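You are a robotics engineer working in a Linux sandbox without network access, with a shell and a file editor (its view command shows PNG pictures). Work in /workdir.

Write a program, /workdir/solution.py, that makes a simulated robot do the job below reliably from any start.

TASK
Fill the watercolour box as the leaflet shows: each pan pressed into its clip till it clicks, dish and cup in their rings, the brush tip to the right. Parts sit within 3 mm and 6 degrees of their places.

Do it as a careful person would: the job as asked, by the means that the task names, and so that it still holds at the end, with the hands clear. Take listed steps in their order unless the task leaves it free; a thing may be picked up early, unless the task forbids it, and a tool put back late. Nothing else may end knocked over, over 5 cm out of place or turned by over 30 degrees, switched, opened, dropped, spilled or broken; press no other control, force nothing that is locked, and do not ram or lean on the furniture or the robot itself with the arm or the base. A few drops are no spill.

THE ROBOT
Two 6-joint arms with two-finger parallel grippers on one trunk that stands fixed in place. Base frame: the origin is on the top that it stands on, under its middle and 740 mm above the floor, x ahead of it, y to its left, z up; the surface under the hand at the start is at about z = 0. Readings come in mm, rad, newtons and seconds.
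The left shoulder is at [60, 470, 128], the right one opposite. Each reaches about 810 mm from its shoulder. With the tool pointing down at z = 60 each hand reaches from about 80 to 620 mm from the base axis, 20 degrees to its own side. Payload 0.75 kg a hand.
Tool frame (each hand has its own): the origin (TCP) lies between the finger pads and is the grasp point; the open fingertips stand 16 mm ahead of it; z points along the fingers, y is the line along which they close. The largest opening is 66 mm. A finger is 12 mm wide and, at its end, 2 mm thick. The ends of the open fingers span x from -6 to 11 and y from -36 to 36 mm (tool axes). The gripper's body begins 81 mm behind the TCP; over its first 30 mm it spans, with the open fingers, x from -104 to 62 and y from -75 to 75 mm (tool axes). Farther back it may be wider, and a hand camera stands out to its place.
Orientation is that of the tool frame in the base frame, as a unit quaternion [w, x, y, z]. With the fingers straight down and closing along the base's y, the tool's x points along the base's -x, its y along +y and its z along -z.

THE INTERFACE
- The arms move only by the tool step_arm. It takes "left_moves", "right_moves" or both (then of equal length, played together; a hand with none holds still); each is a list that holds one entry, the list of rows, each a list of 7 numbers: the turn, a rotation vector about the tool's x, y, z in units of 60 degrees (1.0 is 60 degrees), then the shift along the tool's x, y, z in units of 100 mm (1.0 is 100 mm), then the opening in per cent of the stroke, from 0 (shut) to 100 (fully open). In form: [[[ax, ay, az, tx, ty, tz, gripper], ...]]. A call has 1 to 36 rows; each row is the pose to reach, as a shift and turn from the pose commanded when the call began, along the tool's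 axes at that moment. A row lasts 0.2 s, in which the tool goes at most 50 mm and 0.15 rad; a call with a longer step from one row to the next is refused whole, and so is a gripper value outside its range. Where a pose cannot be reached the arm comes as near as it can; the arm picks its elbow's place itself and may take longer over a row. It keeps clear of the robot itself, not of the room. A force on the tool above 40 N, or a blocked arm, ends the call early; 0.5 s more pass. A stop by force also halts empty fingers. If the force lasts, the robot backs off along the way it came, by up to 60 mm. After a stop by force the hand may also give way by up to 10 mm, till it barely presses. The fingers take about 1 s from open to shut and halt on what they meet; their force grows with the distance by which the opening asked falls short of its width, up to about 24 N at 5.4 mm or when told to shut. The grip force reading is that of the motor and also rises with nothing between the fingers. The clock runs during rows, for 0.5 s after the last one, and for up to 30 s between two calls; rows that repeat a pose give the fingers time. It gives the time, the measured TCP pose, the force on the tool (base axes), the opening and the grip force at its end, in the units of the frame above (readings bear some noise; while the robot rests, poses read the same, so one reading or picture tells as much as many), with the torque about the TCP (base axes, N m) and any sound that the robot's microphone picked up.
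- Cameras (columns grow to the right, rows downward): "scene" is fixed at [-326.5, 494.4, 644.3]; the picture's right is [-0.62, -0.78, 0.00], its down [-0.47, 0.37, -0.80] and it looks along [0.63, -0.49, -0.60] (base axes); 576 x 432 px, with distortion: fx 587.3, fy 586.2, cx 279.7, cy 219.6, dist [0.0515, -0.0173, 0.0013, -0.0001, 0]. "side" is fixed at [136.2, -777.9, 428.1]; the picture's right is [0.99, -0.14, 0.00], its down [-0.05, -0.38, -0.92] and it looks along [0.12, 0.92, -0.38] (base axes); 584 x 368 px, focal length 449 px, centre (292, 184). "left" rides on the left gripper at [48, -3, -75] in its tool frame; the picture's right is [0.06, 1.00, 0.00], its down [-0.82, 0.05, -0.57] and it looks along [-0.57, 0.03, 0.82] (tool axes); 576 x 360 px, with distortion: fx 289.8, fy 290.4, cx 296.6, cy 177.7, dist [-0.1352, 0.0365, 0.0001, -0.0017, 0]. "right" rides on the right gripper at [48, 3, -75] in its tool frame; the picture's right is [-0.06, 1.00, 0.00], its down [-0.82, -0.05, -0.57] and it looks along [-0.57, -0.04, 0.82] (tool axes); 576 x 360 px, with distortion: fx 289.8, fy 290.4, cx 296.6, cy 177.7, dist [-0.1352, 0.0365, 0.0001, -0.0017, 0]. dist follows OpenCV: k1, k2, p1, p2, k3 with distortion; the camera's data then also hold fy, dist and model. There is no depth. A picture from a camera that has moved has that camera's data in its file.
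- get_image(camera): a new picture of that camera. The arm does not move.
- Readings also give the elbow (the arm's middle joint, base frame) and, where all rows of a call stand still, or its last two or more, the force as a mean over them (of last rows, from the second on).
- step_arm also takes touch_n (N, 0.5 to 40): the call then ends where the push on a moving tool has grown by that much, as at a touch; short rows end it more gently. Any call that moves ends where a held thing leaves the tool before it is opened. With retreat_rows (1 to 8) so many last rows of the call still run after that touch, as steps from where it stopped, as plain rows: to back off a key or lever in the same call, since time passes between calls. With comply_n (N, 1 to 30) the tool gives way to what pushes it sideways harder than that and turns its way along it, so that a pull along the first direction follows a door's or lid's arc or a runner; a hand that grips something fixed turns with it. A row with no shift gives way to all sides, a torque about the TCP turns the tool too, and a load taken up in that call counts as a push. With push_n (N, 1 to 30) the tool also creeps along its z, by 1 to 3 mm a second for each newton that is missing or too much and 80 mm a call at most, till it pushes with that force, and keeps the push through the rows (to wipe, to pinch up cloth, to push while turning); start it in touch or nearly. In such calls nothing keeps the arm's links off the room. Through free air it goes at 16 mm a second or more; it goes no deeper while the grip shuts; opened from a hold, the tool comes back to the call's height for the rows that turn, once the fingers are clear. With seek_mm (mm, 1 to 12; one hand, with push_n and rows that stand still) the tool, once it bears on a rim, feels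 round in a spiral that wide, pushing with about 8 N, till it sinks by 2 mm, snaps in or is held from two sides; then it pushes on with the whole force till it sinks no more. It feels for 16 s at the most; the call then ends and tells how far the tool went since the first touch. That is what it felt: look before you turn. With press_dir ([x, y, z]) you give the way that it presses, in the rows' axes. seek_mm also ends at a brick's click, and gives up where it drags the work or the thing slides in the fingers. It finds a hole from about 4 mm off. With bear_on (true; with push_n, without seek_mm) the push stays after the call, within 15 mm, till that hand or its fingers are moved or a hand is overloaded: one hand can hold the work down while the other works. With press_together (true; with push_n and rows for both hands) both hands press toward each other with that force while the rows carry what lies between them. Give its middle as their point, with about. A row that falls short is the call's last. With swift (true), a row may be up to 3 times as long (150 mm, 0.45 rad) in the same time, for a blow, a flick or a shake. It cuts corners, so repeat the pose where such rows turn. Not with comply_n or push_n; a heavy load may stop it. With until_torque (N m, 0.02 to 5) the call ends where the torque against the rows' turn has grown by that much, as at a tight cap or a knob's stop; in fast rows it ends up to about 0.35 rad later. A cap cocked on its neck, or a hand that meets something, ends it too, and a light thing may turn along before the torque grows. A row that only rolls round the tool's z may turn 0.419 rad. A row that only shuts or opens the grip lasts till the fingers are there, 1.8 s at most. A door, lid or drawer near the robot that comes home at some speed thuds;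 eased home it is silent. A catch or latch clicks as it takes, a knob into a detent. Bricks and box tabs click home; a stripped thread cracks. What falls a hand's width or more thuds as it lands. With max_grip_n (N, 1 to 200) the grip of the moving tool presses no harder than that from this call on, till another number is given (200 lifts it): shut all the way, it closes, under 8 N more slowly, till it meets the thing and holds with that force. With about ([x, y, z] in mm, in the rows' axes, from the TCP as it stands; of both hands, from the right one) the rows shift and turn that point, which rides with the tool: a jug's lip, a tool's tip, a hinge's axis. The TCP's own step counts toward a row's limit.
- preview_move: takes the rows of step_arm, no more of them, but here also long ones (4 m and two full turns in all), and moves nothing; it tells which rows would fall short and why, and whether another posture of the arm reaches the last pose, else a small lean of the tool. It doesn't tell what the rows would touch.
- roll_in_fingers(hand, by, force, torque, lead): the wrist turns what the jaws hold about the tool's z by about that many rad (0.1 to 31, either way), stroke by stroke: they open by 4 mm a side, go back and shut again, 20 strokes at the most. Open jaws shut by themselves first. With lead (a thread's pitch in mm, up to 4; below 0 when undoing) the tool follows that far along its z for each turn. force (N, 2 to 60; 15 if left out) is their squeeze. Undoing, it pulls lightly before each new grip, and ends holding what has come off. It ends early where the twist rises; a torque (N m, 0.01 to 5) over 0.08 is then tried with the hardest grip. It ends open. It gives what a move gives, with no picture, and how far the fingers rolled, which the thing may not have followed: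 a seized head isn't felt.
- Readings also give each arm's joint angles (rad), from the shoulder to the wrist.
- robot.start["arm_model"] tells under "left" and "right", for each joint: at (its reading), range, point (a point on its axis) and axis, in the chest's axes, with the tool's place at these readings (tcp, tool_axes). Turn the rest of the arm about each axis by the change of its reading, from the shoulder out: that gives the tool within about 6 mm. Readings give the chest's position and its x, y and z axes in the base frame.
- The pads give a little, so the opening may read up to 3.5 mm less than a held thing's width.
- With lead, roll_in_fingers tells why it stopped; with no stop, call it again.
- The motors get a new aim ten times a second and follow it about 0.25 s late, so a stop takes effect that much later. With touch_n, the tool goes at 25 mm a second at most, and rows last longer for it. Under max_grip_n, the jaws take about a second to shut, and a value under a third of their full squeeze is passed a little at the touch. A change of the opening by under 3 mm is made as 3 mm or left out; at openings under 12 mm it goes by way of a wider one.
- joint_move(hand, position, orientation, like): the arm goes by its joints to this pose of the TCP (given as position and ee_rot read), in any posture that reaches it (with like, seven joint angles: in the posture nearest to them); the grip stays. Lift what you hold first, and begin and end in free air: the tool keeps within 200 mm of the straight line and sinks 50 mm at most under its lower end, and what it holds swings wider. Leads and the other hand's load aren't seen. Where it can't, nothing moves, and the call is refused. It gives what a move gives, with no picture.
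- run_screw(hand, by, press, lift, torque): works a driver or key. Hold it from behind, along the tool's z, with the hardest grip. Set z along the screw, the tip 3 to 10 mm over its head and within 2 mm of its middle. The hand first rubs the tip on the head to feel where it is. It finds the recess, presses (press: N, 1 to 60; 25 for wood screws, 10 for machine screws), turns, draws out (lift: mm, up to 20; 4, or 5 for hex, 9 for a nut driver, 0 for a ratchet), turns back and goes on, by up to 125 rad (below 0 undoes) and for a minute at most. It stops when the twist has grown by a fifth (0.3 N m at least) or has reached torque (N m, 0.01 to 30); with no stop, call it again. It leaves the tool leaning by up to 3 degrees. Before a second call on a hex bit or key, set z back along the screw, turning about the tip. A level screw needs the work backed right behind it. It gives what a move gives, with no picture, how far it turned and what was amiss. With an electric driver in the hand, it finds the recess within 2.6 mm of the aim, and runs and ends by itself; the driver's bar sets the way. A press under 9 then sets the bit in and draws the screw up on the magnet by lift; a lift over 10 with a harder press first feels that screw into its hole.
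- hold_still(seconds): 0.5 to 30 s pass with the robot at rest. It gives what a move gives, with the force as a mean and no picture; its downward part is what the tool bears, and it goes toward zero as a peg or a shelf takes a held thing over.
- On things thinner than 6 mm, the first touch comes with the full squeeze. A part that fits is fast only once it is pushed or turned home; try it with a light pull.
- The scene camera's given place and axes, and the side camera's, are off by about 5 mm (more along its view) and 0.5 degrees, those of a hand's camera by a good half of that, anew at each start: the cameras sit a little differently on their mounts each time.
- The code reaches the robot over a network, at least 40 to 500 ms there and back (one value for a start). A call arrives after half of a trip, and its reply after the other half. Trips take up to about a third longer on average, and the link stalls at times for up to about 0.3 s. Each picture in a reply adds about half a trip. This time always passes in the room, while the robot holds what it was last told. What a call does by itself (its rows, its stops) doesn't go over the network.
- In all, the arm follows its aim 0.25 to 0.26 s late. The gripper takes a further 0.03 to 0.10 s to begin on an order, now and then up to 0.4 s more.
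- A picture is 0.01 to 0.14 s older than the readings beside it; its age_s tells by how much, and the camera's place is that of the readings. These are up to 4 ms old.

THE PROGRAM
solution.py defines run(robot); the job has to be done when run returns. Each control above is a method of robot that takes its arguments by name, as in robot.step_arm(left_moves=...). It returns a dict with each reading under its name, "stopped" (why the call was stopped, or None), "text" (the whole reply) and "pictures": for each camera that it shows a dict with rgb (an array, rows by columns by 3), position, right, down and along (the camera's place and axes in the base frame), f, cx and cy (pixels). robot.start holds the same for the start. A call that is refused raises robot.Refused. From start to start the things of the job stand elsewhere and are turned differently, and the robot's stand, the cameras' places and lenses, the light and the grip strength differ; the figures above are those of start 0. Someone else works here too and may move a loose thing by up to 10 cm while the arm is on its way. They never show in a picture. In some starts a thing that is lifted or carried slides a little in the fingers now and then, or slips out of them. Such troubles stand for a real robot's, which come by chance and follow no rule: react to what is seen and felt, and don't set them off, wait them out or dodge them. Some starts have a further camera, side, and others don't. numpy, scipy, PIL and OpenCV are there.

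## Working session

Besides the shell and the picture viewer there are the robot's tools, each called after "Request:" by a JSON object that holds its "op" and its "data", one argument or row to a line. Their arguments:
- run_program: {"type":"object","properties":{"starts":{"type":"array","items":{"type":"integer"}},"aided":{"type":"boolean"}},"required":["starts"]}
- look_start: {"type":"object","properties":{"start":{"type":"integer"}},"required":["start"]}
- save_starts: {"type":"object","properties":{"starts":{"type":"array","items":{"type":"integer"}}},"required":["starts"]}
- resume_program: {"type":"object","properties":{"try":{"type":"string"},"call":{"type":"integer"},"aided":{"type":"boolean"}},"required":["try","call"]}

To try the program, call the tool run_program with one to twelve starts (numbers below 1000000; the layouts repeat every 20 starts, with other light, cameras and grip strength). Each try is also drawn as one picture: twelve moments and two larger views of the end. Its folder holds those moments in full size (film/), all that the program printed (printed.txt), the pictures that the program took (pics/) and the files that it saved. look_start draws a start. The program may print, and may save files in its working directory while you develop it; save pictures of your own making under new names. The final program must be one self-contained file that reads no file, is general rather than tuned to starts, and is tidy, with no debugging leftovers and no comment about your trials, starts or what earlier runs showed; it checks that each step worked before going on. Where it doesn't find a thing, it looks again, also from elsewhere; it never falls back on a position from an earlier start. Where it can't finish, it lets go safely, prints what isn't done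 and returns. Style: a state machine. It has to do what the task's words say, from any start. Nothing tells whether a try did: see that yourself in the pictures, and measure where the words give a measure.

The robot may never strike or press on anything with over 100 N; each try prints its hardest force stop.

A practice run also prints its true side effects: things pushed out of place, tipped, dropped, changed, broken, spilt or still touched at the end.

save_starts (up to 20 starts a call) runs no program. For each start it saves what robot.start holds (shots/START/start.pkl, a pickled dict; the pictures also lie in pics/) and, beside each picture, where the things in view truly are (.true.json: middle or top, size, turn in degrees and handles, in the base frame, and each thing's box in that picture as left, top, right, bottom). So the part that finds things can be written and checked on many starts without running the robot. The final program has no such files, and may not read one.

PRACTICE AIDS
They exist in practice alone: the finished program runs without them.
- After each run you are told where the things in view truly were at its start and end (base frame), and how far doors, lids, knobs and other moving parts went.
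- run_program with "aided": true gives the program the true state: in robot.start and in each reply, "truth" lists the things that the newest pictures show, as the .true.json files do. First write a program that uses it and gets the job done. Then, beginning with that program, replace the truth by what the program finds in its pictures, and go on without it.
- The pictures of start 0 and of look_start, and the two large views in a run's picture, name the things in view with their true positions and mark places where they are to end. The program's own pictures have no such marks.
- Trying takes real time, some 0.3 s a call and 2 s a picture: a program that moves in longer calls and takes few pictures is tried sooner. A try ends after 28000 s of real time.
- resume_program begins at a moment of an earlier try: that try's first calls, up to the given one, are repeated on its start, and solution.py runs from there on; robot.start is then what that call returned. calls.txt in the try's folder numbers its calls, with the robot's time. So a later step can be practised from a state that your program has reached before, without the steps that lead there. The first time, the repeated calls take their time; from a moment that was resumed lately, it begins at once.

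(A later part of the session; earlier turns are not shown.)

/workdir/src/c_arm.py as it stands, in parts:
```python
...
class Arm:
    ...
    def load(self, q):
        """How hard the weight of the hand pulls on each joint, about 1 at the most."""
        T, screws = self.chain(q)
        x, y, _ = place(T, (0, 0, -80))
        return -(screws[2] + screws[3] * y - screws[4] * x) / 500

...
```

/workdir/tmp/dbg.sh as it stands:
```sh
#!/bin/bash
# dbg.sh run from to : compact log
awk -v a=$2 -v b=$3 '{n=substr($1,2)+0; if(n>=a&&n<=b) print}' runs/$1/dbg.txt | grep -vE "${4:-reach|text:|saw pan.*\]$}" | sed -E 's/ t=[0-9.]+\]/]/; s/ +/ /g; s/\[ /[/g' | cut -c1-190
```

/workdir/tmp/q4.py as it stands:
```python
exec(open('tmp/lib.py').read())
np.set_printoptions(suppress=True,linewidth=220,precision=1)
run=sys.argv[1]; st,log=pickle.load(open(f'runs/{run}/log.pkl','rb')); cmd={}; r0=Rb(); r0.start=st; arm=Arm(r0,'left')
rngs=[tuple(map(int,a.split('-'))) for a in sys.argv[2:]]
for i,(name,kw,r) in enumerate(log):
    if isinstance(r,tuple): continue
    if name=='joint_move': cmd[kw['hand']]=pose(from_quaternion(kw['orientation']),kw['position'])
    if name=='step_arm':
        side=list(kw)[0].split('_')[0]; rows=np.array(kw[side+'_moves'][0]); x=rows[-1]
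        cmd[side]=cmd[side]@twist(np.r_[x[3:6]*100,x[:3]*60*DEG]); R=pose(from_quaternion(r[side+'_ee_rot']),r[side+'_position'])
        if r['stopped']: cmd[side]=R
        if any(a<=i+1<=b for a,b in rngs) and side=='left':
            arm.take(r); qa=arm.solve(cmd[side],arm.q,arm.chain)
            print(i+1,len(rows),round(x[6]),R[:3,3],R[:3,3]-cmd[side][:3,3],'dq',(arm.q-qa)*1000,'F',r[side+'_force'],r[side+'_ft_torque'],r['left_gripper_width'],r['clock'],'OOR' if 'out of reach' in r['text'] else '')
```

Request:
{"op": "run_program", "data": {
  "starts": [5,8,13,15,17,18,1,2,3,7,9,10],
  "aided": true
}}

```text
start 5: the program ran to its end; ended at 530 s after 335 calls; force stops 0; side effects: none; picture: runs/015_start5/film.png
truly, at the start (base frame, mm): porcelain mixing dish middle [453.0, -245.0, 20.0], turned 134.0 degrees; copper water cup middle [413.0, -337.0, 29.0], turned 47.0 degrees; pocket brush middle [226.0, -296.0, 23.0], turned -90.0 degrees; paint pan middle [330.0, 154.0, 18.0], turned 41.0 degrees; paint pan middle [235.0, 213.0, 18.0], turned -88.0 degrees; paint pan middle [425.0, 51.0, 18.0], turned -95.0 degrees; paint pan middle [194.0, 106.0, 18.0], turned -111.0 degrees; paint pan middle [435.0, 291.0, 18.0], turned 103.0 degrees; paint pan middle [449.0, 147.0, 18.0], turned -160.0 degrees; paint pan middle [252.0, 319.0, 13.0], turned -152.0 degrees; paint pan middle [345.0, 224.0, 18.0], turned 121.0 degrees; paint pan middle [194.0, 164.0, 18.0], turned -160.0 degrees; paint pan middle [305.0, 109.0, 18.0], turned -90.0 degrees; enamel paint box middle [295.0, -40.0, 20.0], turned -90.0 degrees; watercolour ware board middle [320.0, -40.0, 12.0], turned -90.0 degrees; watercolour box leaflet middle [609.0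, -40.0, 133.0], turned -90.0 degrees
truly, at the end (base frame, mm): porcelain mixing dish middle [338.0, -110.0, 24.0], turned 139.0 degrees; copper water cup middle [278.0, -110.0, 33.0], turned 48.0 degrees; pocket brush middle [240.0, -20.0, 27.0], turned -90.0 degrees; paint pan middle [339.0, 45.0, 22.0], turned 90.0 degrees; paint pan middle [339.0, 19.0, 22.0], turned 90.0 degrees; paint pan middle [339.0, -7.0, 22.0], turned -90.0 degrees; paint pan middle [339.0, -33.0, 22.0], turned -91.0 degrees; paint pan middle [339.0, -59.0, 22.0], turned 89.0 degrees; paint pan middle [283.0, 45.0, 22.0], turned 90.0 degrees; paint pan middle [283.0, 19.0, 22.0], turned -90.0 degrees; paint pan middle [283.0, -7.0, 22.0], turned -90.0 degrees; paint pan middle [283.0, -33.0, 22.0], turned -90.0 degrees; paint pan middle [283.0, -59.0, 22.0], turned -90.0 degrees; enamel paint box middle [295.0, -37.0, 20.0], turned -90.0 degrees; watercolour ware board middle [320.0, -40.0, 12.0], turned -90.0 degrees
The box is filled.

start 8: the program ran to its end; ended at 1304 s after 721 calls; force stops 0; side effects: paint dish is still touched; picture: runs/015_start8/film.png
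truly, at the start (base frame, mm): porcelain mixing dish middle [389.0, -210.0, 20.0], turned -114.0 degrees; copper water cup middle [332.0, -411.0, 17.0], turned 143.0 degrees; pocket brush middle [225.0, -297.0, 23.0], turned -90.0 degrees; paint pan middle [284.0, 153.0, 18.0], turned 158.0 degrees; paint pan middle [158.0, 205.0, 6.0], turned 35.0 degrees; paint pan middle [417.0, 77.0, 18.0], turned -35.0 degrees; paint pan middle [158.0, 30.0, 6.0], turned -121.0 degrees; paint pan middle [359.0, 284.0, 18.0], turned 61.0 degrees; paint pan middle [375.0, 161.0, 18.0], turned -91.0 degrees; paint pan middle [153.0, 257.0, 6.0], turned -10.0 degrees; paint pan middle [278.0, 223.0, 18.0], turned -83.0 degrees; paint pan middle [164.0, 149.0, 11.0], turned 111.0 degrees; paint pan middle [305.0, 109.0, 18.0], turned -90.0 degrees; enamel paint box middle [295.0, -40.0, 20.0], turned -90.0 degrees; watercolour ware board middle [320.0, -40.0, 12.0], turned -90.0 degrees; watercolour box leaflet middle [613.0, -43.0, 133.0], turned -92.0 degrees
truly, at the end (base frame, mm): porcelain mixing dish middle [337.0, -115.0, 24.0], turned -112.0 degrees; copper water cup middle [332.0, -411.0, 17.0], turned 143.0 degrees; pocket brush middle [225.0, -297.0, 23.0], turned -90.0 degrees; paint pan middle [340.0, 39.0, 22.0], turned 90.0 degrees; paint pan middle [340.0, 13.0, 22.0], turned -90.0 degrees; paint pan middle [340.0, -13.0, 22.0], turned 90.0 degrees; paint pan middle [340.0, -39.0, 22.0], turned 90.0 degrees; paint pan middle [340.0, -65.0, 22.0], turned 90.0 degrees; paint pan middle [298.0, 171.0, 18.0], turned -165.0 degrees; paint pan middle [284.0, 13.0, 22.0], turned -90.0 degrees; paint pan middle [284.0, -13.0, 22.0], turned -90.0 degrees; paint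 pan middle [284.0, -39.0, 22.0], turned 90.0 degrees; paint pan middle [284.0, -65.0, 22.0], turned -90.0 degrees; watercolour ware board middle [320.0, -40.0, 12.0], turned -90.0 degrees; enamel paint box middle [296.0, -43.0, 20.0], turned -90.0 degrees; watercolour box leaflet middle [613.0, -43.0, 133.0], turned -92.0 degrees
red: it is not seated yet
red: the left arm fell short
brown: the left arm was stopped: stopped in row 14 (left hand): the held thing left the tool; the commanded pose is now the measured one
brown: there is no way to grip it where it lies
solution.py", line 1886, in run
    try: _run(_Logged(robot))
         ~~~~^^^^^^^^^^^^^^^^
  File "solution.py", line 1832, in run
    Job(robot).run()
    ~~~~~~~~~~~~~~^^
  File "solution.py", line 1380, in run
    state = state()
  File "solution.py", line 1738, in release
    self.arm.grip(self.plan.width + 8)
    ~~~~~~~~~~~~~^^^^^^^^^^^^^^^^^^^^^
  File "solution.py", line 1018, in grip
    self.play([self.command])
    ~~~~~~~~~^^^^^^^^^^^^^^^^
  File "solution.py", line 957, in play
    self.take(self.robot.step_arm(**{self.side + '_moves': [np.array(rows).tolist()]}))
              ~~~~~~~~~~~~~~~~~~~^^^^^^^^^^^^^^^^^^^^^^^^^^^^^^^^^^^^^^^^^^^^^^^^^^^^^
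  File "solution.py", line 1866, in call
    if len(_LOG)>CAP+(RESUME[1] if RESUME else 0): raise RuntimeError('call cap')
                                                   ^^^^^^^^^^^^^^^^^^^^^^^^^^^^^^
RuntimeError: call cap

start 13: the program ran to its end; ended at 779 s after 419 calls; force stops 0; side effects: none; picture: runs/015_start13/film.png
truly, at the start (base frame, mm): porcelain mixing dish middle [430.0, -157.0, 20.0], turned 144.0 degrees; copper water cup middle [347.0, -279.0, 29.0], turned 106.0 degrees; pocket brush middle [225.0, -297.0, 23.0], turned -90.0 degrees; paint pan middle [305.0, 161.0, 18.0], turned -86.0 degrees; paint pan middle [126.0, 207.0, 6.0], turned -141.0 degrees; paint pan middle [366.0, 114.0, 18.0], turned 95.0 degrees; paint pan middle [153.0, 50.0, 10.0], turned 48.0 degrees; paint pan middle [375.0, 265.0, 18.0], turned -94.0 degrees; paint pan middle [375.0, 161.0, 18.0], turned -91.0 degrees; paint pan middle [174.0, 290.0, 14.0], turned -53.0 degrees; paint pan middle [292.0, 207.0, 18.0], turned -43.0 degrees; paint pan middle [189.0, 154.0, 18.0], turned 8.0 degrees; paint pan middle [275.0, 109.0, 18.0], turned -120.0 degrees; enamel paint box middle [295.0, -40.0, 20.0], turned -90.0 degrees; watercolour ware board middle [320.0, -40.0, 12.0], turned -90.0 degrees; watercolour box leaflet middle [587.0, -93.0, 133.0], turned -92.0 degrees
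truly, at the end (base frame, mm): porcelain mixing dish middle [338.0, -117.0, 24.0], turned 50.0 degrees; copper water cup middle [278.0, -116.0, 33.0], turned 104.0 degrees; pocket brush middle [241.0, -27.0, 27.0], turned -90.0 degrees; paint pan middle [341.0, 38.0, 22.0], turned -91.0 degrees; paint pan middle [341.0, 12.0, 22.0], turned -90.0 degrees; paint pan middle [341.0, -14.0, 22.0], turned 90.0 degrees; paint pan middle [341.0, -40.0, 22.0], turned -90.0 degrees; paint pan middle [340.0, -66.0, 22.0], turned -90.0 degrees; paint pan middle [285.0, 39.0, 22.0], turned -91.0 degrees; paint pan middle [285.0, 13.0, 22.0], turned 89.0 degrees; paint pan middle [285.0, -13.0, 22.0], turned 90.0 degrees; paint pan middle [285.0, -39.0, 22.0], turned 90.0 degrees; paint pan middle [284.0, -65.0, 22.0], turned -91.0 degrees; enamel paint box middle [297.0, -44.0, 20.0], turned -91.0 degrees; watercolour ware board middle [320.0, -40.0, 12.0], turned -90.0 degrees
The box is filled.

start 15: the program ran to its end; ended at 1058 s after 663 calls; force stops 0; side effects: none; picture: runs/015_start15/film.png
truly, at the start (base frame, mm): porcelain mixing dish middle [441.0, -184.0, 20.0], turned -117.0 degrees; copper water cup middle [434.0, -328.0, 29.0], turned 111.0 degrees; pocket brush middle [225.0, -297.0, 23.0], turned -90.0 degrees; paint pan middle [287.0, 177.0, 18.0], turned 93.0 degrees; paint pan middle [202.0, 223.0, 18.0], turned 3.0 degrees; paint pan middle [375.0, 109.0, 18.0], turned -95.0 degrees; paint pan middle [235.0, 109.0, 18.0], turned -85.0 degrees; paint pan middle [339.0, 338.0, 10.0], turned 92.0 degrees; paint pan middle [438.0, 168.0, 18.0], turned 18.0 degrees; paint pan middle [225.0, 335.0, 6.0], turned -172.0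 degrees; paint pan middle [288.0, 243.0, 18.0], turned 37.0 degrees; paint pan middle [235.0, 161.0, 18.0], turned -92.0 degrees; paint pan middle [305.0, 109.0, 18.0], turned -90.0 degrees; enamel paint box middle [295.0, -40.0, 20.0], turned -90.0 degrees; watercolour ware board middle [320.0, -40.0, 12.0], turned -90.0 degrees; watercolour box leaflet middle [604.0, -22.0, 133.0], turned -89.0 degrees
truly, at the end (base frame, mm): porcelain mixing dish middle [334.0, -114.0, 24.0], turned -114.0 degrees; copper water cup middle [274.0, -114.0, 33.0], turned 110.0 degrees; pocket brush middle [237.0, -24.0, 27.0], turned -90.0 degrees; paint pan middle [337.0, 40.0, 22.0], turned 90.0 degrees; paint pan middle [337.0, 14.0, 22.0], turned 89.0 degrees; paint pan middle [337.0, -12.0, 22.0], turned -91.0 degrees; paint pan middle [337.0, -38.0, 22.0], turned 89.0 degrees; paint pan middle [336.0, -64.0, 22.0], turned -90.0 degrees; paint pan middle [281.0, 40.0, 22.0], turned -91.0 degrees; paint pan middle [281.0, 14.0, 22.0], turned -91.0 degrees; paint pan middle [281.0, -12.0, 22.0], turned 90.0 degrees; paint pan middle [281.0, -38.0, 22.0], turned -90.0 degrees; paint pan middle [280.0, -64.0, 22.0], turned -90.0 degrees; enamel paint box middle [293.0, -42.0, 20.0], turned -90.0 degrees; watercolour ware board middle [320.0, -40.0, 12.0], turned -90.0 degrees
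dish: it is not seated yet
Not done: dish

start 17: the program ran to its end; ended at 584 s after 381 calls; force stops 0; side effects: none; picture: runs/015_start17/film.png
truly, at the start (base frame, mm): porcelain mixing dish middle [347.0, -188.0, 20.0], turned 38.0 degrees; copper water cup middle [272.0, -228.0, 29.0], turned -66.0 degrees; pocket brush middle [176.0, -246.0, 23.0], turned -90.0 degrees; paint pan middle [323.0, 219.0, 18.0], turned -135.0 degrees; paint pan middle [185.0, 263.0, 18.0], turned -88.0 degrees; paint pan middle [424.0, 184.0, 6.0], turned -175.0 degrees; paint pan middle [185.0, 159.0, 18.0], turned -85.0 degrees; paint pan middle [360.0, 374.0, 12.0], turned -133.0 degrees; paint pan middle [372.0, 205.0, 18.0], turned 56.0 degrees; paint pan middle [111.0, 288.0, 6.0], turned 46.0 degrees; paint pan middle [235.0, 258.0, 18.0], turned 90.0 degrees; paint pan middle [180.0, 222.0, 18.0], turned 132.0 degrees; paint pan middle [255.0, 159.0, 18.0], turned -90.0 degrees; enamel paint box middle [245.0, 10.0, 20.0], turned -90.0 degrees; watercolour ware board middle [270.0, 10.0, 12.0], turned -90.0 degrees; watercolour box leaflet middle [561.0, 4.0, 133.0], turned -92.0 degrees
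truly, at the end (base frame, mm): porcelain mixing dish middle [285.0, -61.0, 24.0], turned 41.0 degrees; copper water cup middle [225.0, -62.0, 33.0], turned -53.0 degrees; pocket brush middle [186.0, 29.0, 27.0], turned -89.0 degrees; paint pan middle [285.0, 93.0, 22.0], turned -90.0 degrees; paint pan middle [285.0, 67.0, 22.0], turned -89.0 degrees; paint pan middle [285.0, 41.0, 22.0], turned 90.0 degrees; paint pan middle [286.0, 15.0, 22.0], turned 91.0 degrees; paint pan middle [286.0, -11.0, 22.0], turned -89.0 degrees; paint pan middle [229.0, 92.0, 22.0], turned 90.0 degrees; paint pan middle [229.0, 66.0, 22.0], turned -90.0 degrees; paint pan middle [229.0, 40.0, 22.0], turned 91.0 degrees; paint pan middle [230.0, 14.0, 22.0], turned 91.0 degrees; paint pan middle [230.0, -12.0, 22.0], turned 91.0 degrees
The box is filled.

start 18: the program ran to its end; ended at 590 s after 390 calls; force stops 0; side effects: none; picture: runs/015_start18/film.png
truly, at the start (base frame, mm): porcelain mixing dish middle [384.0, -244.0, 20.0], turned 51.0 degrees; copper water cup middle [390.0, -317.0, 29.0], turned 73.0 degrees; pocket brush middle [226.0, -296.0, 23.0], turned -90.0 degrees; paint pan middle [283.0, 187.0, 18.0], turned -103.0 degrees; paint pan middle [181.0, 218.0, 18.0], turned -118.0 degrees; paint pan middle [404.0, 58.0, 18.0], turned -71.0 degrees; paint pan middle [161.0, 118.0, 6.0], turned -75.0 degrees; paint pan middle [397.0, 262.0, 18.0], turned -27.0 degrees; paint pan middle [399.0, 171.0, 18.0], turned -119.0 degrees; paint pan middle [255.0, 327.0, 11.0], turned 38.0 degrees; paint pan middle [331.0, 216.0, 18.0], turned -179.0 degrees; paint pan middle [191.0, 174.0, 18.0], turned -124.0 degrees; paint pan middle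 [277.0, 99.0, 18.0], turned 96.0 degrees; enamel paint box middle [295.0, -40.0, 20.0], turned -90.0 degrees; watercolour ware board middle [320.0, -40.0, 12.0], turned -90.0 degrees; watercolour box leaflet middle [596.0, -69.0, 133.0], turned -92.0 degrees
truly, at the end (base frame, mm): porcelain mixing dish middle [339.0, -109.0, 24.0], turned 52.0 degrees; copper water cup middle [278.0, -111.0, 33.0], turned 71.0 degrees; pocket brush middle [240.0, -19.0, 27.0], turned -89.0 degrees; paint pan middle [338.0, 46.0, 22.0], turned -90.0 degrees; paint pan middle [339.0, 20.0, 22.0], turned -89.0 degrees; paint pan middle [339.0, -6.0, 22.0], turned -89.0 degrees; paint pan middle [339.0, -32.0, 22.0], turned 91.0 degrees; paint pan middle [340.0, -58.0, 22.0], turned 91.0 degrees; paint pan middle [282.0, 45.0, 22.0], turned -89.0 degrees; paint pan middle [283.0, 19.0, 22.0], turned -89.0 degrees; paint pan middle [283.0, -7.0, 22.0], turned 91.0 degrees; paint pan middle [283.0, -33.0, 22.0], turned -89.0 degrees; paint pan middle [284.0, -59.0, 22.0], turned 91.0 degrees; enamel paint box middle [295.0, -37.0, 20.0], turned -89.0 degrees; watercolour ware board middle [320.0, -40.0, 12.0], turned -90.0 degrees
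The box is filled.

start 1: the program ran to its end; ended at 589 s after 368 calls; force stops 0; side effects: none; picture: runs/015_start1/film.png
truly, at the start (base frame, mm): porcelain mixing dish middle [426.0, -227.0, 20.0], turned -167.0 degrees; copper water cup middle [356.0, -386.0, 29.0], turned 4.0 degrees; pocket brush middle [226.0, -296.0, 23.0], turned -90.0 degrees; paint pan middle [355.0, 185.0, 18.0], turned -169.0 degrees; paint pan middle [222.0, 220.0, 18.0], turned -30.0 degrees; paint pan middle [436.0, 79.0, 18.0], turned -140.0 degrees; paint pan middle [235.0, 109.0, 18.0], turned -85.0 degrees; paint pan middle [425.0, 277.0, 18.0], turned 33.0 degrees; paint pan middle [456.0, 185.0, 18.0], turned 109.0 degrees; paint pan middle [235.0, 265.0, 18.0], turned -95.0 degrees; paint pan middle [305.0, 213.0, 18.0], turned -93.0 degrees; paint pan middle [235.0, 161.0, 18.0], turned -92.0 degrees; paint pan middle [323.0, 115.0, 18.0], turned -117.0 degrees; enamel paint box middle [295.0, -40.0, 20.0], turned -90.0 degrees; watercolour ware board middle [320.0, -40.0, 12.0], turned -90.0 degrees; watercolour box leaflet middle [603.0, -78.0, 133.0], turned -93.0 degrees
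truly, at the end (base frame, mm): porcelain mixing dish middle [339.0, -108.0, 24.0], turned -161.0 degrees; copper water cup middle [278.0, -109.0, 33.0], turned 16.0 degrees; pocket brush middle [240.0, -18.0, 27.0], turned -89.0 degrees; paint pan middle [338.0, 47.0, 22.0], turned -89.0 degrees; paint pan middle [338.0, 21.0, 22.0], turned 92.0 degrees; paint pan middle [339.0, -5.0, 22.0], turned 91.0 degrees; paint pan middle [339.0, -31.0, 22.0], turned 91.0 degrees; paint pan middle [340.0, -57.0, 22.0], turned 92.0 degrees; paint pan middle [282.0, 46.0, 22.0], turned -88.0 degrees; paint pan middle [282.0, 20.0, 22.0], turned -88.0 degrees; paint pan middle [283.0, -6.0, 22.0], turned -88.0 degrees; paint pan middle [283.0, -32.0, 22.0], turned 91.0 degrees; paint pan middle [284.0, -58.0, 22.0], turned -89.0 degrees; enamel paint box middle [295.0, -36.0, 20.0], turned -89.0 degrees; watercolour ware board middle [320.0, -40.0, 12.0], turned -90.0 degrees
The box is filled.

start 2: the program ran to its end; ended at 515 s after 336 calls; force stops 0; side effects: none; picture: runs/015_start2/film.png
truly, at the start (base frame, mm): porcelain mixing dish middle [432.0, -192.0, 20.0], turned 94.0 degrees; copper water cup middle [440.0, -319.0, 29.0], turned 100.0 degrees; pocket brush middle [226.0, -296.0, 23.0], turned -90.0 degrees; paint pan middle [305.0, 161.0, 18.0], turned -86.0 degrees; paint pan middle [251.0, 195.0, 18.0], turned -134.0 degrees; paint pan middle [375.0, 109.0, 18.0], turned -95.0 degrees; paint pan middle [235.0, 109.0, 18.0], turned -85.0 degrees; paint pan middle [432.0, 258.0, 18.0], turned -85.0 degrees; paint pan middle [457.0, 164.0, 18.0], turned -139.0 degrees; paint pan middle [231.0, 290.0, 18.0], turned 66.0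 degrees; paint pan middle [349.0, 240.0, 18.0], turned -96.0 degrees; paint pan middle [202.0, 157.0, 18.0], turned 121.0 degrees; paint pan middle [305.0, 109.0, 18.0], turned -90.0 degrees; enamel paint box middle [295.0, -40.0, 20.0], turned -90.0 degrees; watercolour ware board middle [320.0, -40.0, 12.0], turned -90.0 degrees; watercolour box leaflet middle [601.0, -55.0, 133.0], turned -93.0 degrees
truly, at the end (base frame, mm): porcelain mixing dish middle [338.0, -105.0, 24.0], turned 93.0 degrees; copper water cup middle [278.0, -106.0, 33.0], turned 87.0 degrees; pocket brush middle [240.0, -15.0, 27.0], turned -89.0 degrees; paint pan middle [338.0, 50.0, 22.0], turned -90.0 degrees; paint pan middle [339.0, 24.0, 22.0], turned -89.0 degrees; paint pan middle [339.0, -2.0, 22.0], turned -90.0 degrees; paint pan middle [339.0, -28.0, 22.0], turned 90.0 degrees; paint pan middle [339.0, -54.0, 22.0], turned -89.0 degrees; paint pan middle [282.0, 50.0, 22.0], turned 91.0 degrees; paint pan middle [283.0, 24.0, 22.0], turned 91.0 degrees; paint pan middle [283.0, -2.0, 22.0], turned -89.0 degrees; paint pan middle [283.0, -28.0, 22.0], turned -90.0 degrees; paint pan middle [283.0, -54.0, 22.0], turned -90.0 degrees; watercolour ware board middle [320.0, -40.0, 12.0], turned -90.0 degrees; enamel paint box middle [295.0, -32.0, 20.0], turned -89.0 degrees
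The box is filled.

start 3: the program ran to its end; ended at 557 s after 364 calls; force stops 0; side effects: none; picture: runs/015_start3/film.png
truly, at the start (base frame, mm): porcelain mixing dish middle [428.0, -295.0, 20.0], turned -49.0 degrees; copper water cup middle [368.0, -468.0, 17.0], turned 145.0 degrees; pocket brush middle [226.0, -346.0, 23.0], turned -90.0 degrees; paint pan middle [311.0, 132.0, 18.0], turned 55.0 degrees; paint pan middle [187.0, 182.0, 18.0], turned 73.0 degrees; paint pan middle [406.0, 42.0, 18.0], turned -177.0 degrees; paint pan middle [164.0, 13.0, 6.0], turned 13.0 degrees; paint pan middle [361.0, 241.0, 18.0], turned -151.0 degrees; paint pan middle [375.0, 111.0, 18.0], turned -91.0 degrees; paint pan middle [235.0, 215.0, 18.0], turned -95.0 degrees; paint pan middle [340.0, 181.0, 18.0], turned -162.0 degrees; paint pan middle [220.0, 125.0, 18.0], turned -28.0 degrees; paint pan middle [289.0, 59.0, 18.0], turned -113.0 degrees; enamel paint box middle [295.0, -90.0, 20.0], turned -90.0 degrees; watercolour ware board middle [320.0, -90.0, 12.0], turned -90.0 degrees; watercolour box leaflet middle [592.0, -108.0, 133.0], turned -95.0 degrees
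truly, at the end (base frame, mm): porcelain mixing dish middle [335.0, -158.0, 24.0], turned 32.0 degrees; copper water cup middle [274.0, -160.0, 33.0], turned 146.0 degrees; pocket brush middle [235.0, -68.0, 27.0], turned -89.0 degrees; paint pan middle [332.0, -3.0, 22.0], turned 91.0 degrees; paint pan middle [333.0, -29.0, 22.0], turned 91.0 degrees; paint pan middle [334.0, -55.0, 22.0], turned 91.0 degrees; paint pan middle [334.0, -81.0, 22.0], turned 92.0 degrees; paint pan middle [335.0, -107.0, 22.0], turned -89.0 degrees; paint pan middle [276.0, -5.0, 22.0], turned -89.0 degrees; paint pan middle [277.0, -31.0, 22.0], turned -89.0 degrees; paint pan middle [278.0, -57.0, 22.0], turned -89.0 degrees; paint pan middle [278.0, -83.0, 22.0], turned -89.0 degrees; paint pan middle [279.0, -109.0, 22.0], turned -88.0 degrees; enamel paint box middle [290.0, -86.0, 20.0], turned -89.0 degrees; watercolour ware board middle [320.0, -90.0, 12.0], turned -90.0 degrees
The box is filled.

start 7: the program ran to its end; ended at 555 s after 365 calls; force stops 0; side effects: none; picture: runs/015_start7/film.png
truly, at the start (base frame, mm): porcelain mixing dish middle [394.0, -165.0, 20.0], turned 167.0 degrees; copper water cup middle [407.0, -302.0, 29.0], turned -30.0 degrees; pocket brush middle [225.0, -247.0, 23.0], turned -90.0 degrees; paint pan middle [261.0, 177.0, 18.0], turned -6.0 degrees; paint pan middle [135.0, 292.0, 6.0], turned 119.0 degrees; paint pan middle [375.0, 159.0, 18.0], turned -95.0 degrees; paint pan middle [162.0, 150.0, 6.0], turned 55.0 degrees; paint pan middle [397.0, 355.0, 18.0], turned 31.0 degrees; paint pan middle [375.0, 211.0, 18.0], turned -91.0 degrees; paint pan middle [249.0, 397.0, 6.0], turned 129.0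 degrees; paint pan middle [305.0, 263.0, 18.0], turned -93.0 degrees; paint pan middle [199.0, 234.0, 18.0], turned 100.0 degrees; paint pan middle [305.0, 159.0, 18.0], turned -90.0 degrees; enamel paint box middle [295.0, 10.0, 20.0], turned -90.0 degrees
truly, at the end (base frame, mm): porcelain mixing dish middle [334.0, -64.0, 24.0], turned 162.0 degrees; copper water cup middle [274.0, -64.0, 33.0], turned -28.0 degrees; pocket brush middle [238.0, 27.0, 27.0], turned -90.0 degrees; paint pan middle [337.0, 91.0, 22.0], turned -91.0 degrees; paint pan middle [337.0, 65.0, 22.0], turned 90.0 degrees; paint pan middle [337.0, 39.0, 22.0], turned -90.0 degrees; paint pan middle [337.0, 13.0, 22.0], turned 90.0 degrees; paint pan middle [337.0, -13.0, 22.0], turned 90.0 degrees; paint pan middle [281.0, 91.0, 22.0], turned -90.0 degrees; paint pan middle [281.0, 65.0, 22.0], turned -91.0 degrees; paint pan middle [281.0, 39.0, 22.0], turned -90.0 degrees; paint pan middle [281.0, 13.0, 22.0], turned -90.0 degrees; paint pan middle [281.0, -13.0, 22.0], turned -90.0 degrees
The box is filled.

start 9: the program ran to its end; ended at 586 s after 359 calls; force stops 0; side effects: none; picture: runs/015_start9/film.png
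truly, at the start (base frame, mm): porcelain mixing dish middle [440.0, -243.0, 20.0], turned 158.0 degrees; copper water cup middle [330.0, -381.0, 29.0], turned 113.0 degrees; pocket brush middle [226.0, -296.0, 23.0], turned -90.0 degrees; paint pan middle [294.0, 155.0, 18.0], turned -165.0 degrees; paint pan middle [160.0, 212.0, 6.0], turned 121.0 degrees; paint pan middle [426.0, 119.0, 18.0], turned 180.0 degrees; paint pan middle [184.0, 91.0, 18.0], turned -62.0 degrees; paint pan middle [385.0, 241.0, 18.0], turned -150.0 degrees; paint pan middle [375.0, 161.0, 18.0], turned -91.0 degrees; paint pan middle [144.0, 278.0, 6.0], turned -86.0 degrees; paint pan middle [305.0, 213.0, 18.0], turned -93.0 degrees; paint pan middle [204.0, 171.0, 18.0], turned 2.0 degrees; paint pan middle [275.0, 104.0, 18.0], turned 72.0 degrees; enamel paint box middle [295.0, -40.0, 20.0], turned -90.0 degrees; watercolour ware board middle [320.0, -40.0, 12.0], turned -90.0 degrees; watercolour box leaflet middle [617.0, -71.0, 133.0], turned -90.0 degrees
truly, at the end (base frame, mm): porcelain mixing dish middle [334.0, -110.0, 24.0], turned 166.0 degrees; copper water cup middle [274.0, -111.0, 33.0], turned 118.0 degrees; pocket brush middle [235.0, -20.0, 27.0], turned -89.0 degrees; paint pan middle [333.0, 45.0, 22.0], turned -89.0 degrees; paint pan middle [334.0, 19.0, 22.0], turned 91.0 degrees; paint pan middle [334.0, -7.0, 22.0], turned 91.0 degrees; paint pan middle [335.0, -33.0, 22.0], turned 92.0 degrees; paint pan middle [335.0, -59.0, 22.0], turned -89.0 degrees; paint pan middle [277.0, 44.0, 22.0], turned -88.0 degrees; paint pan middle [278.0, 18.0, 22.0], turned 91.0 degrees; paint pan middle [278.0, -8.0, 22.0], turned -89.0 degrees; paint pan middle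 [279.0, -34.0, 22.0], turned 92.0 degrees; paint pan middle [279.0, -60.0, 22.0], turned 91.0 degrees; enamel paint box middle [291.0, -38.0, 20.0], turned -89.0 degrees; watercolour ware board middle [320.0, -40.0, 12.0], turned -90.0 degrees
The box is filled.

start 10: the program ran to its end; ended at 612 s after 351 calls; force stops 0; side effects: none; picture: runs/015_start10/film.png
truly, at the start (base frame, mm): porcelain mixing dish middle [430.0, -239.0, 20.0], turned 55.0 degrees; copper water cup middle [329.0, -299.0, 29.0], turned -136.0 degrees; pocket brush middle [226.0, -296.0, 23.0], turned -90.0 degrees; paint pan middle [305.0, 161.0, 18.0], turned -86.0 degrees; paint pan middle [235.0, 213.0, 18.0], turned -88.0 degrees; paint pan middle [375.0, 109.0, 18.0], turned -95.0 degrees; paint pan middle [129.0, 109.0, 6.0], turned 46.0 degrees; paint pan middle [326.0, 287.0, 18.0], turned 7.0 degrees; paint pan middle [375.0, 161.0, 18.0], turned -91.0 degrees; paint pan middle [129.0, 240.0, 6.0], turned -170.0 degrees; paint pan middle [305.0, 213.0, 18.0], turned -93.0 degrees; paint pan middle [156.0, 194.0, 6.0], turned 119.0 degrees; paint pan middle [254.0, 111.0, 18.0], turned 76.0 degrees; enamel paint box middle [295.0, -40.0, 20.0], turned -90.0 degrees; watercolour ware board middle [320.0, -40.0, 12.0], turned -90.0 degrees; watercolour box leaflet middle [581.0, -56.0, 133.0], turned -90.0 degrees
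truly, at the end (base frame, mm): porcelain mixing dish middle [336.0, -117.0, 24.0], turned 133.0 degrees; copper water cup middle [275.0, -117.0, 33.0], turned -131.0 degrees; pocket brush middle [238.0, -26.0, 27.0], turned -90.0 degrees; paint pan middle [338.0, 38.0, 22.0], turned -90.0 degrees; paint pan middle [338.0, 12.0, 22.0], turned -90.0 degrees; paint pan middle [338.0, -14.0, 22.0], turned -91.0 degrees; paint pan middle [337.0, -40.0, 22.0], turned 90.0 degrees; paint pan middle [337.0, -66.0, 22.0], turned 90.0 degrees; paint pan middle [282.0, 38.0, 22.0], turned -90.0 degrees; paint pan middle [281.0, 13.0, 22.0], turned -91.0 degrees; paint pan middle [282.0, -14.0, 22.0], turned -90.0 degrees; paint pan middle [281.0, -40.0, 22.0], turned 90.0 degrees; paint pan middle [281.0, -66.0, 22.0], turned 90.0 degrees; enamel paint box middle [293.0, -44.0, 20.0], turned -90.0 degrees; watercolour ware board middle [320.0, -40.0, 12.0], turned -90.0 degrees
The box is filled.
```

```bash
cd /workdir; for s in 5 13 17 18 1 2 3 7 9 10; do echo "$s: $(grep -E '== (examine|set_down|press_on_top|survey|recover|look_around)|TROUBLE|REFUSED|text:' runs/015_start$s/dbg.txt | grep -v 'snap' | sed -E 's/ t=[0-9.]+//; s/== //; s/ +/ /g' | cut -c1-90| tr '\n' ';')"; done; echo; tmp/dbg.sh 015_start8 57 330 "reach|saw|== (choose|plan_grip|approach|grip|carry|insert|press |release|check)|held|box|off |  press|hover|text: heard: snap" | head -90
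```

```text
5: [20] survey None;[46] survey None;[116] examine pink;[163] examine blue;[186] examine teal;[228] examine brown;[269] examine dish;[312] examine brush;
13: [20] survey None;[46] survey None;[92] text: left hand out of reach, approached as far as the arm can: row 1 (row 1: the arm;[114] examine pink;[124] set_down pink;[130] look_around pink;[133] examine pink;[142] set_down pink;[147] look_around pink;[150] examine pink;[159] set_down pink;[164] look_around pink;[167] examine pink;[177] set_down pink;[182] look_around pink;[185] examine pink;[194] set_down pink;[199] look_around pink;[242] text: left hand out of reach, approached as far as the arm can: row 1 (row 1: the ar;[265] text: left hand out of reach, approached as far as the arm can: row 1 (row 1: the ar;[269] examine teal;[289] text: left hand out of reach, approached as far as the arm can: row 1 (row 1: the ar;[311] text: left hand out of reach, approached as far as the arm can: row 1 (row 1: the ar;[315] examine brown;[395] examine brush;
17: [20] survey None;[46] survey None;[96] examine red;[119] text: left hand out of reach, approached as far as the arm can: row 1 (row 1: the ar;[141] text: left hand out of reach, approached as far as the arm can: row 1 (row 1: the ar;[145] examine violet;[172] text: left hand out of reach, approached as far as the arm can: row 1 (row 1: the ar;[195] examine teal;[205] set_down teal;[211] look_around teal;[276] press_on_top brown;[300] text: left hand out of reach, approached as far as the arm can: row 1 (row 1: the ar;[331] survey cup;[357] examine brush;
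18: [20] survey None;[46] survey None;[84] examine orange;[130] examine pink;[139] set_down pink;[144] look_around pink;[210] text: left hand out of reach, approached as far as the arm can: row 1 (row 1: the ar;[214] examine teal;[222] set_down teal;[229] look_around teal;[250] text: left hand out of reach, approached as far as the arm can: row 1 (row 1: the ar;[277] text: left hand out of reach, approached as far as the arm can: row 1 (row 1: the ar;[281] examine brown;[300] text: left hand out of reach, approached as far as the arm can: row 1 (row 1: the ar;[323] text: left hand out of reach, approached as far as the arm can: row 1 (row 1: the ar;[367] examine brush;
1: [20] survey None;[46] survey None;[87] text: left hand out of reach, approached as far as the arm can: row 1 (row 1: the arm;[112] text: left hand out of reach, approached as far as the arm can: row 1 (row 1: the ar;[116] examine red;[141] text: left hand out of reach, approached as far as the arm can: row 1 (row 1: the ar;[164] text: left hand out of reach, approached as far as the arm can: row 1 (row 1: the ar;[185] text: left hand out of reach, approached as far as the arm can: row 1 (row 1: the ar;[189] examine blue;[295] text: left hand out of reach, approached as far as the arm can: row 1 (row 1: the ar;[321] examine cup;[342] examine brush;
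2: [20] survey None;[46] survey None;[160] examine blue;[188] examine teal;[273] examine dish;[313] examine brush;
3: [20] survey None;[46] survey None;[77] examine orange;[125] examine pink;[145] examine violet;[306] survey cup;[316] survey cup;[341] examine brush;
7: [20] survey None;[46] survey None;[112] examine pink;[121] set_down pink;[127] look_around pink;[147] text: left hand out of reach, approached as far as the arm can: row 1 (row 1: the ar;[151] examine violet;[168] text: left hand out of reach, approached as far as the arm can: row 1 (row 1: the ar;[211] text: left hand out of reach, approached as far as the arm can: row 1 (row 1: the ar;[211] text: heard: pop;[215] press_on_top teal;[239] text: left hand out of reach, approached as far as the arm can: row 1 (row 1: the ar;[265] text: left hand out of reach, approached as far as the arm can: row 1 (row 1: the ar;[288] text: left hand out of reach, approached as far as the arm can: row 1 (row 1: the ar;[317] examine cup;[339] examine brush;[341] examine brush;
9: [20] survey None;[46] survey None;[82] set_down orange;[88] look_around orange;[107] text: left hand out of reach, approached as far as the arm can: row 1 (row 1: the ar;[129] text: left hand out of reach, approached as far as the arm can: row 1 (row 1: the ar;[133] examine pink;[153] text: left hand out of reach, approached as far as the arm can: row 1 (row 1: the ar;[174] text: left hand out of reach, approached as far as the arm can: row 1 (row 1: the ar;[196] text: left hand out of reach, approached as far as the arm can: row 1 (row 1: the ar;[222] text: left hand out of reach, approached as far as the arm can: row 1 (row 1: the ar;[244] text: left hand out of reach, approached as far as the arm can: row 1 (row 1: the ar;[263] text: left hand out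 of reach, approached as far as the arm can: row 1 (row 1: the ar;[284] text: left hand out of reach, approached as far as the arm can: row 1 (row 1: the ar;[288] examine dish;[313] examine cup;[336] examine brush;
10: [20] survey None;[46] survey None;[233] set_down brown;[239] look_around brown;[328] examine brush;

[58] plan left [290.3 155.7 17.67 0. -0. 68.68] pick [0.32 -0.12 -0.94] hold [-0.86 0. 2.36 -116.41 116.41 -20.53] 45.0 [44. 82. 22.1 0. 0. 0. ] True
[64] grip 28.8 [0.46 -1.11 2.7 ]
[73] down [-0.54 0.54 1.04] [0.62 -0.26 9.05]
[80] home yellow [0.04 0.32 0.46 1.28 0.38 -0.31] 1.0 172
[80] plan left [163.41 206.12 5.76 0. -0. 125.88] pick [0.28 0.2 -0.94] hold [-0.86 0. 2.36 -116.41 116.41 -20.53] 45.0 [44. 56. 22.1 0. 0. 0. ] True
[89] grip 28.8 [-0.39 -1.21 -1.04]
[99] down [-0.39 0.55 0.76] [-0.5 0.93 10.52]
[106] home orange [0.03 0.4 0.27 0.76 -0.21 -0.24] 1.0 172
[106] plan left [423.9 81.15 17.75 0. 0. 55.8 ] pick [-0.14 0.1 -0.98] hold [-0.29 0. 1.64 -122.06 122.06 -10.68] 45.0 [44. 30. 22.1 0. 0. 0. ] True
[117] grip 28.8 [1.02 -0.7 -0.1 ]
[128] down [-1.04 0.45 1.37] [0.22 -0.52 9.75]
[138] home red [-0.29 0.25 1.12 -0.2 0.05 0.21] 1.0 192
[138] == press_on_top red
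[145] home red [0.48 -3.13 2.48 -4.65 -1.47 0.55] 0.57 109
[145] == examine red
[148] plan left [346.83 -13.13 24.66 -17.64 -0.2 1.27] pick [-0. 0.04 -1. ] hold [-0.86 0. 2.36 -116.41 116.41 -20.53] 45.0 [44. 30. 22.1 0. 0. 0. ] True
[150] tri [346.85 -13.49 24.21 -17.26 -0.07 1.2 ]
[157] TROUBLE the left arm fell short
[157] == recover red
[160] == look_around red
[160] plan left [346.85 -13.49 24.21 -17.26 -0.07 1.2 ] pick [0.01 -0.61 -0.8 ] hold [-0.86 0. 2.36 -116.41 116.41 -20.53] 45.0 [44. 30. 22.1 0. 0. 0. ] True
[163] tri [346.88 -13.28 24.51 -18.17 -0.23 1.26]
[171] grip 28.8 [-0.12 0.16 -0.07]
[179] down [-0.26 0.94 0.7 ] [0.15 -0.16 10.24]
[186] home red [0.05 0.35 0.37 0.89 -0.2 0.26] 0.99 170
[186] plan left [164.55 30.52 5.74 0. -0. 149.16] pick [-0.07 0.04 -1. ] hold [0. 0. 1. 179.84 -0. -7.85] 34.0 [220.16 111.34 18.5 -0. 0. 15. ] False
[186] tight route 6.91
[193] grip 17.8 [-0.02 -1.06 3.41]
[194] == set_down pink
[194] tight route 6.56
[199] == look_around pink
[202] plan left [220.04 109.59 17.95 -0. 0. 15.68] pick [-0.09 0.33 -0.94] hold [-0.86 0. 2.36 -116.41 116.41 -20.53] 45.0 [44. 4. 22.1 0. 0. 0. ] True
[207] grip 28.8 [0.34 -0.1 2.06]
[218] down [-0.13 0.21 1.2 ] [0.12 0.72 8.27]
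[225] home pink [0.08 0.3 0.52 0.35 -0.05 0.23] 1.0 172
[225] plan left [364.23 287.59 17.91 0. 0. 151.19] pick [-0.16 -0.3 -0.94] hold [-0.86 0. 2.36 -116.41 116.41 -20.53] 45.0 [44. -22. 22.1 0. 0. 0. ] True
[230] grip 28.8 [0.3 -0.28 2.37]
[239] down [0.09 1.25 0.82] [0.91 -1.38 8.93]
[246] home violet [-0.01 1.5 0.71 0.47 -0.16 -0.06] 1.0 172
[246] plan left [381.3 164.81 17.79 -0. 0. 179.48] pick [-0. -0.09 -1. ] hold [0. -0. 1. -124.73 -124.73 5.45] 45.0 [324.88 174.8 18.5 0. 0. -75.01] False
[252] grip 28.8 [-0.12 -0.06 1.74]
[253] == set_down blue
[258] == look_around blue
[261] plan left [325.28 174.81 17.96 0. -0. 105.33] pick [0.08 0.02 -1. ] hold [0. -0. 1. -124.73 -124.73 5.45] 45.0 [303.88 174.71 18.5 0. 0. -75.01] False
[266] grip 28.8 [0.91 -0.17 3. ]
[267] == set_down blue
[273] == look_around blue
[276] plan left [303.99 174.99 18.11 0. -0. 105.5 ] pick [0.08 0.02 -1. ] hold [0. -0. 1. -124.73 -124.73 5.45] 45.0 [303.88 174.71 18.5 0. 0. -75.01] False
[281] grip 28.8 [1.31 -0.3 2.55]
[282] == set_down blue
[288] == look_around blue
[291] plan left [305.82 174.57 17.34 0. 0. 105.21] pick [-0.08 -0.02 -1. ] hold [0. -0. 1. -124.73 -124.73 5.45] 45.0 [303.88 174.71 18.5 0. 0. -75.01] False
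[297] grip 28.8 [-0.01 0.09 1.86]
[298] == set_down blue
[303] == look_around blue
[306] plan left [303.65 176.01 17.92 0. -0. 105.37] pick [-0.08 -0.02 -1. ] hold [0. -0. 1. -124.73 -124.73 5.45] 45.0 [303.88 174.71 18.5 0. 0. -75.01] False
[312] grip 28.8 [-0.75 0.05 2.86]
[313] == set_down blue
[318] == look_around blue
[321] plan left [304.49 174.45 18.04 -0. 0. 105.45] pick [0.08 0.02 -1. ] hold [0. -0. 1. -124.73 -124.73 5.45] 45.0 [303.88 174.71 18.5 0. 0. -75.01] False
[326] grip 28.8 [0.35 -0.95 1.89]
[327] == set_down blue
```

```bash
cd /workdir; export OMP_NUM_THREADS=1 OPENBLAS_NUM_THREADS=1; python3 tmp/q4.py 015_start7 206-214 164-171 | cut -c1-210; echo; python3 tmp/q4.py 015_start2 72-80| cut -c1-210; python3 - <<'EOF'
import pickle
st,log=pickle.load(open('runs/015_start7/log.pkl','rb'))
print(log[210][1]); print(log[210][2]['text'][:900])
EOF
```

```text
164 8 0 [336.1 -10.1  40.1] [-2.8  0.1 -4.2] dq [ 6.1  7.5 -2.  -9.2  6.3 11.2] F [-0.5, 0.8, 4.4] [0.06, 0.06, 0.01] 28.8 279.8 
165 4 0 [336.  -10.   39.7] [ 2.2 -3.5  5.2] dq [-0.7 -3.9 -7.2  5.4 -7.4  0.1] F [0.1, 0.4, 10.6] [-0.15, 0.0, -0.05] 28.8 281.2 
166 4 0 [336.1 -10.   38.5] [  6.6 -10.8  22.1] dq [ -0.5 -23.  -27.1   7.8  -8.7   0.9] F [0.2, 0.0, 19.1] [-0.24, -0.14, 0.1] 28.8 282.6 
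167 4 0 [336.1 -10.   38.6] [ 3.1 -5.2  9.6] dq [  0.4 -11.3  -7.7   4.1 -13.3   2.2] F [-1.8, 2.4, 12.5] [-0.28, -0.1, -0.06] 28.8 284.0 
168 1 58 [335.8 -10.1  39. ] [ 2.8 -5.3 10. ] dq [  0.1 -12.2  -7.1   7.2 -13.1  -1.1] F [-1.6, 1.7, -0.8] [-0.05, 0.0, 0.07] 37.7 285.8 OOR
169 3 58 [332.6  -6.4  51.8] [ -3.7   5.  -20.2] dq [  -0.4   -6.3   88.5   25.8 -100.2  -31.1] F [3.2, -4.7, -1.8] [-0.01, -0.04, 0.01] 37.7 287.0 
171 1 68 [332.1  -5.1  51.2] [ -2.2   4.6 -11.6] dq [-0.6 14.3  9.  -4.7  6.9 -1. ] F [-1.3, 3.8, -0.1] [-0.07, -0.04, 0.02] 44.9 288.6 
206 1 0 [283.9  68.5  46. ] [ -3.3   0.2 -11.3] dq [  8.   25.8  -3.5 -10.8   3.7  11. ] F [2.1, -4.2, -1.2] [0.06, 0.04, 0.04] 28.8 336.8 
207 5 0 [283.9  69.1  42.4] [-1.9 -0.3  0.7] dq [ 4.6 -0.4 -4.5 -8.3 11.3 11.3] F [-1.9, 4.0, 9.1] [0.05, 0.03, 0.02] 28.8 338.4 
208 4 0 [282.1  70.1  39.5] [ 0.8 -2.6  2. ] dq [ 0.3  0.1 -5.2  7.3 -3.  -5. ] F [2.5, -1.6, 5.3] [-0.05, -0.02, -0.07] 28.8 339.8 
209 4 0 [282.2  69.6  38.3] [  6.9 -10.8  16.4] dq [  0.7 -20.2 -21.7   7.8 -14.9   0.7] F [1.3, -3.9, 19.2] [0.08, -0.41, 0.13] 28.8 341.2 
210 4 0 [282.2  69.7  38.4] [ 3.5 -5.   7.8] dq [  0.8  -9.  -11.5  -0.   -6.4   0.6] F [-1.1, 2.2, 12.2] [-0.08, -0.33, 0.03] 28.8 342.6 
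211 1 58 [282.2  69.7  39.6] [ 3.5 -5.   9. ] dq [  0.6 -11.9 -11.2   0.2  -5.3  -3.6] F [-1.9, 0.8, 0.6] [-0.04, -0.07, 0.01] 37.7 344.5 OOR
212 3 58 [279.3  73.   52.9] [ -2.9   5.4 -15.1] dq [ -2.7   1.7  60.9  35.  -74.2 -46.4] F [2.7, -3.3, -1.8] [-0.05, -0.02, -0.05] 37.7 345.7 
214 1 68 [279.8  73.5  52.5] [-2.1  3.6 -8.9] dq [ 0.3 13.1  8.8 -4.3  0.4  0.3] F [0.2, 0.1, -0.4] [0.04, -0.04, -0.07] 44.9 347.5 

72 4 0 [336.6  51.2  34.8] [  6.2 -10.4  18.1] dq [ -0.4 -22.6 -19.5  14.1 -14.4  -2.6] F [2.3, -3.4, 18.1] [-0.08, 0.04, -0.05] 28.9 138.5 
73 4 0 [336.4  51.2  34.7] [ 3.  -5.5  8.2] dq [  0.6  -8.3 -11.4   6.5  -7.3   1.4] F [1.9, -1.4, 12.6] [-0.08, 0.02, -0.1] 28.9 140.0 
74 1 58 [333.6  52.5  31.5] [ 0.2 -4.2  5. ] dq [ 3.7 -5.8 -5.8  5.4 -4.9 -5.4] F [-0.1, -0.6, 11.7] [-0.03, -0.13, -0.07] 37.6 141.0 
75 3 58 [334.9  52.5  52.5] [ -3.   6. -21.] dq [-2.5 32.7 14.1  0.1  0.8 -7.1] F [0.1, -0.4, -3.4] [-0.05, -0.02, -0.02] 37.9 142.2 
76 1 68 [334.7  52.2  53.5] [ -3.2   5.7 -20. ] dq [-1.8 31.6 12.2 -0.7  3.6 -5.3] F [-0.7, 0.7, -2.5] [-0.04, -0.07, -0.03] 44.9 143.3 
78 11 68 [257.9 200.9  58.1] [-1.1  0.7 -7.6] dq [ 0.4 24.2 -1.4  0.5  0.8 -0.1] F [3.4, -3.0, -0.9] [0.0, -0.06, 0.04] 44.9 147.2 
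80 2 68 [255.7 204.2  40.4] [-2.   0.1 -1.9] dq [ 5.2  3.6  2.6 -2.8 -0.9  2.7] F [-0.5, -0.8, 1.7] [0.07, 0.02, 0.03] 44.9 150.7 
{'left_moves': [[[0.0, 0.0, 0.0, 0.0, 0.0, 0.0, 57.57575757575758]]]}
clock: 344.5
left_position: [282.2, 69.7, 39.6]
left_ee_rot: [0.14, 0.695, -0.694, 0.125]
left_force: [-1.9, 0.8, 0.6]
left_mean force: [0.24, -0.27, 0.3]
left_ft_torque: [-0.04, -0.07, 0.01]
left_gripper_width: 37.7
left_grip_force: 0.1
left_joint angles: [0.963, 0.316, 0.0, 1.855, 0.363, 0.7, 2.288]
left_elbow: [145.2, 347.0, 395.0]
left hand out of reach, approached as far as the arm can: row 1 (row 1: the arm can't take that pose from this posture; short by 0.0 mm and 0.052 rad)
right_position: [249.1, -405.0, 217.7]
right_ee_rot: [-0.019, 0.037, 0.999, 0.03]
right_force: [0.9, -0.2, 0.3]
right_mean force: [0.05, 0.02, 0.07]
right_ft_torque: [-0.02, 0.02, 0.01]
right_gripper_width: 66.0
right_grip_force: 0.1
right_joint angles: [0.26, -0.518, 0.0, 2.093, 0.07, 1.587, 0.335]
right_elbow: [-33.8, -495.0, 418.0]
left joints allow a turn about the tool's z of: [5.236, -0.698]
chest posit
```

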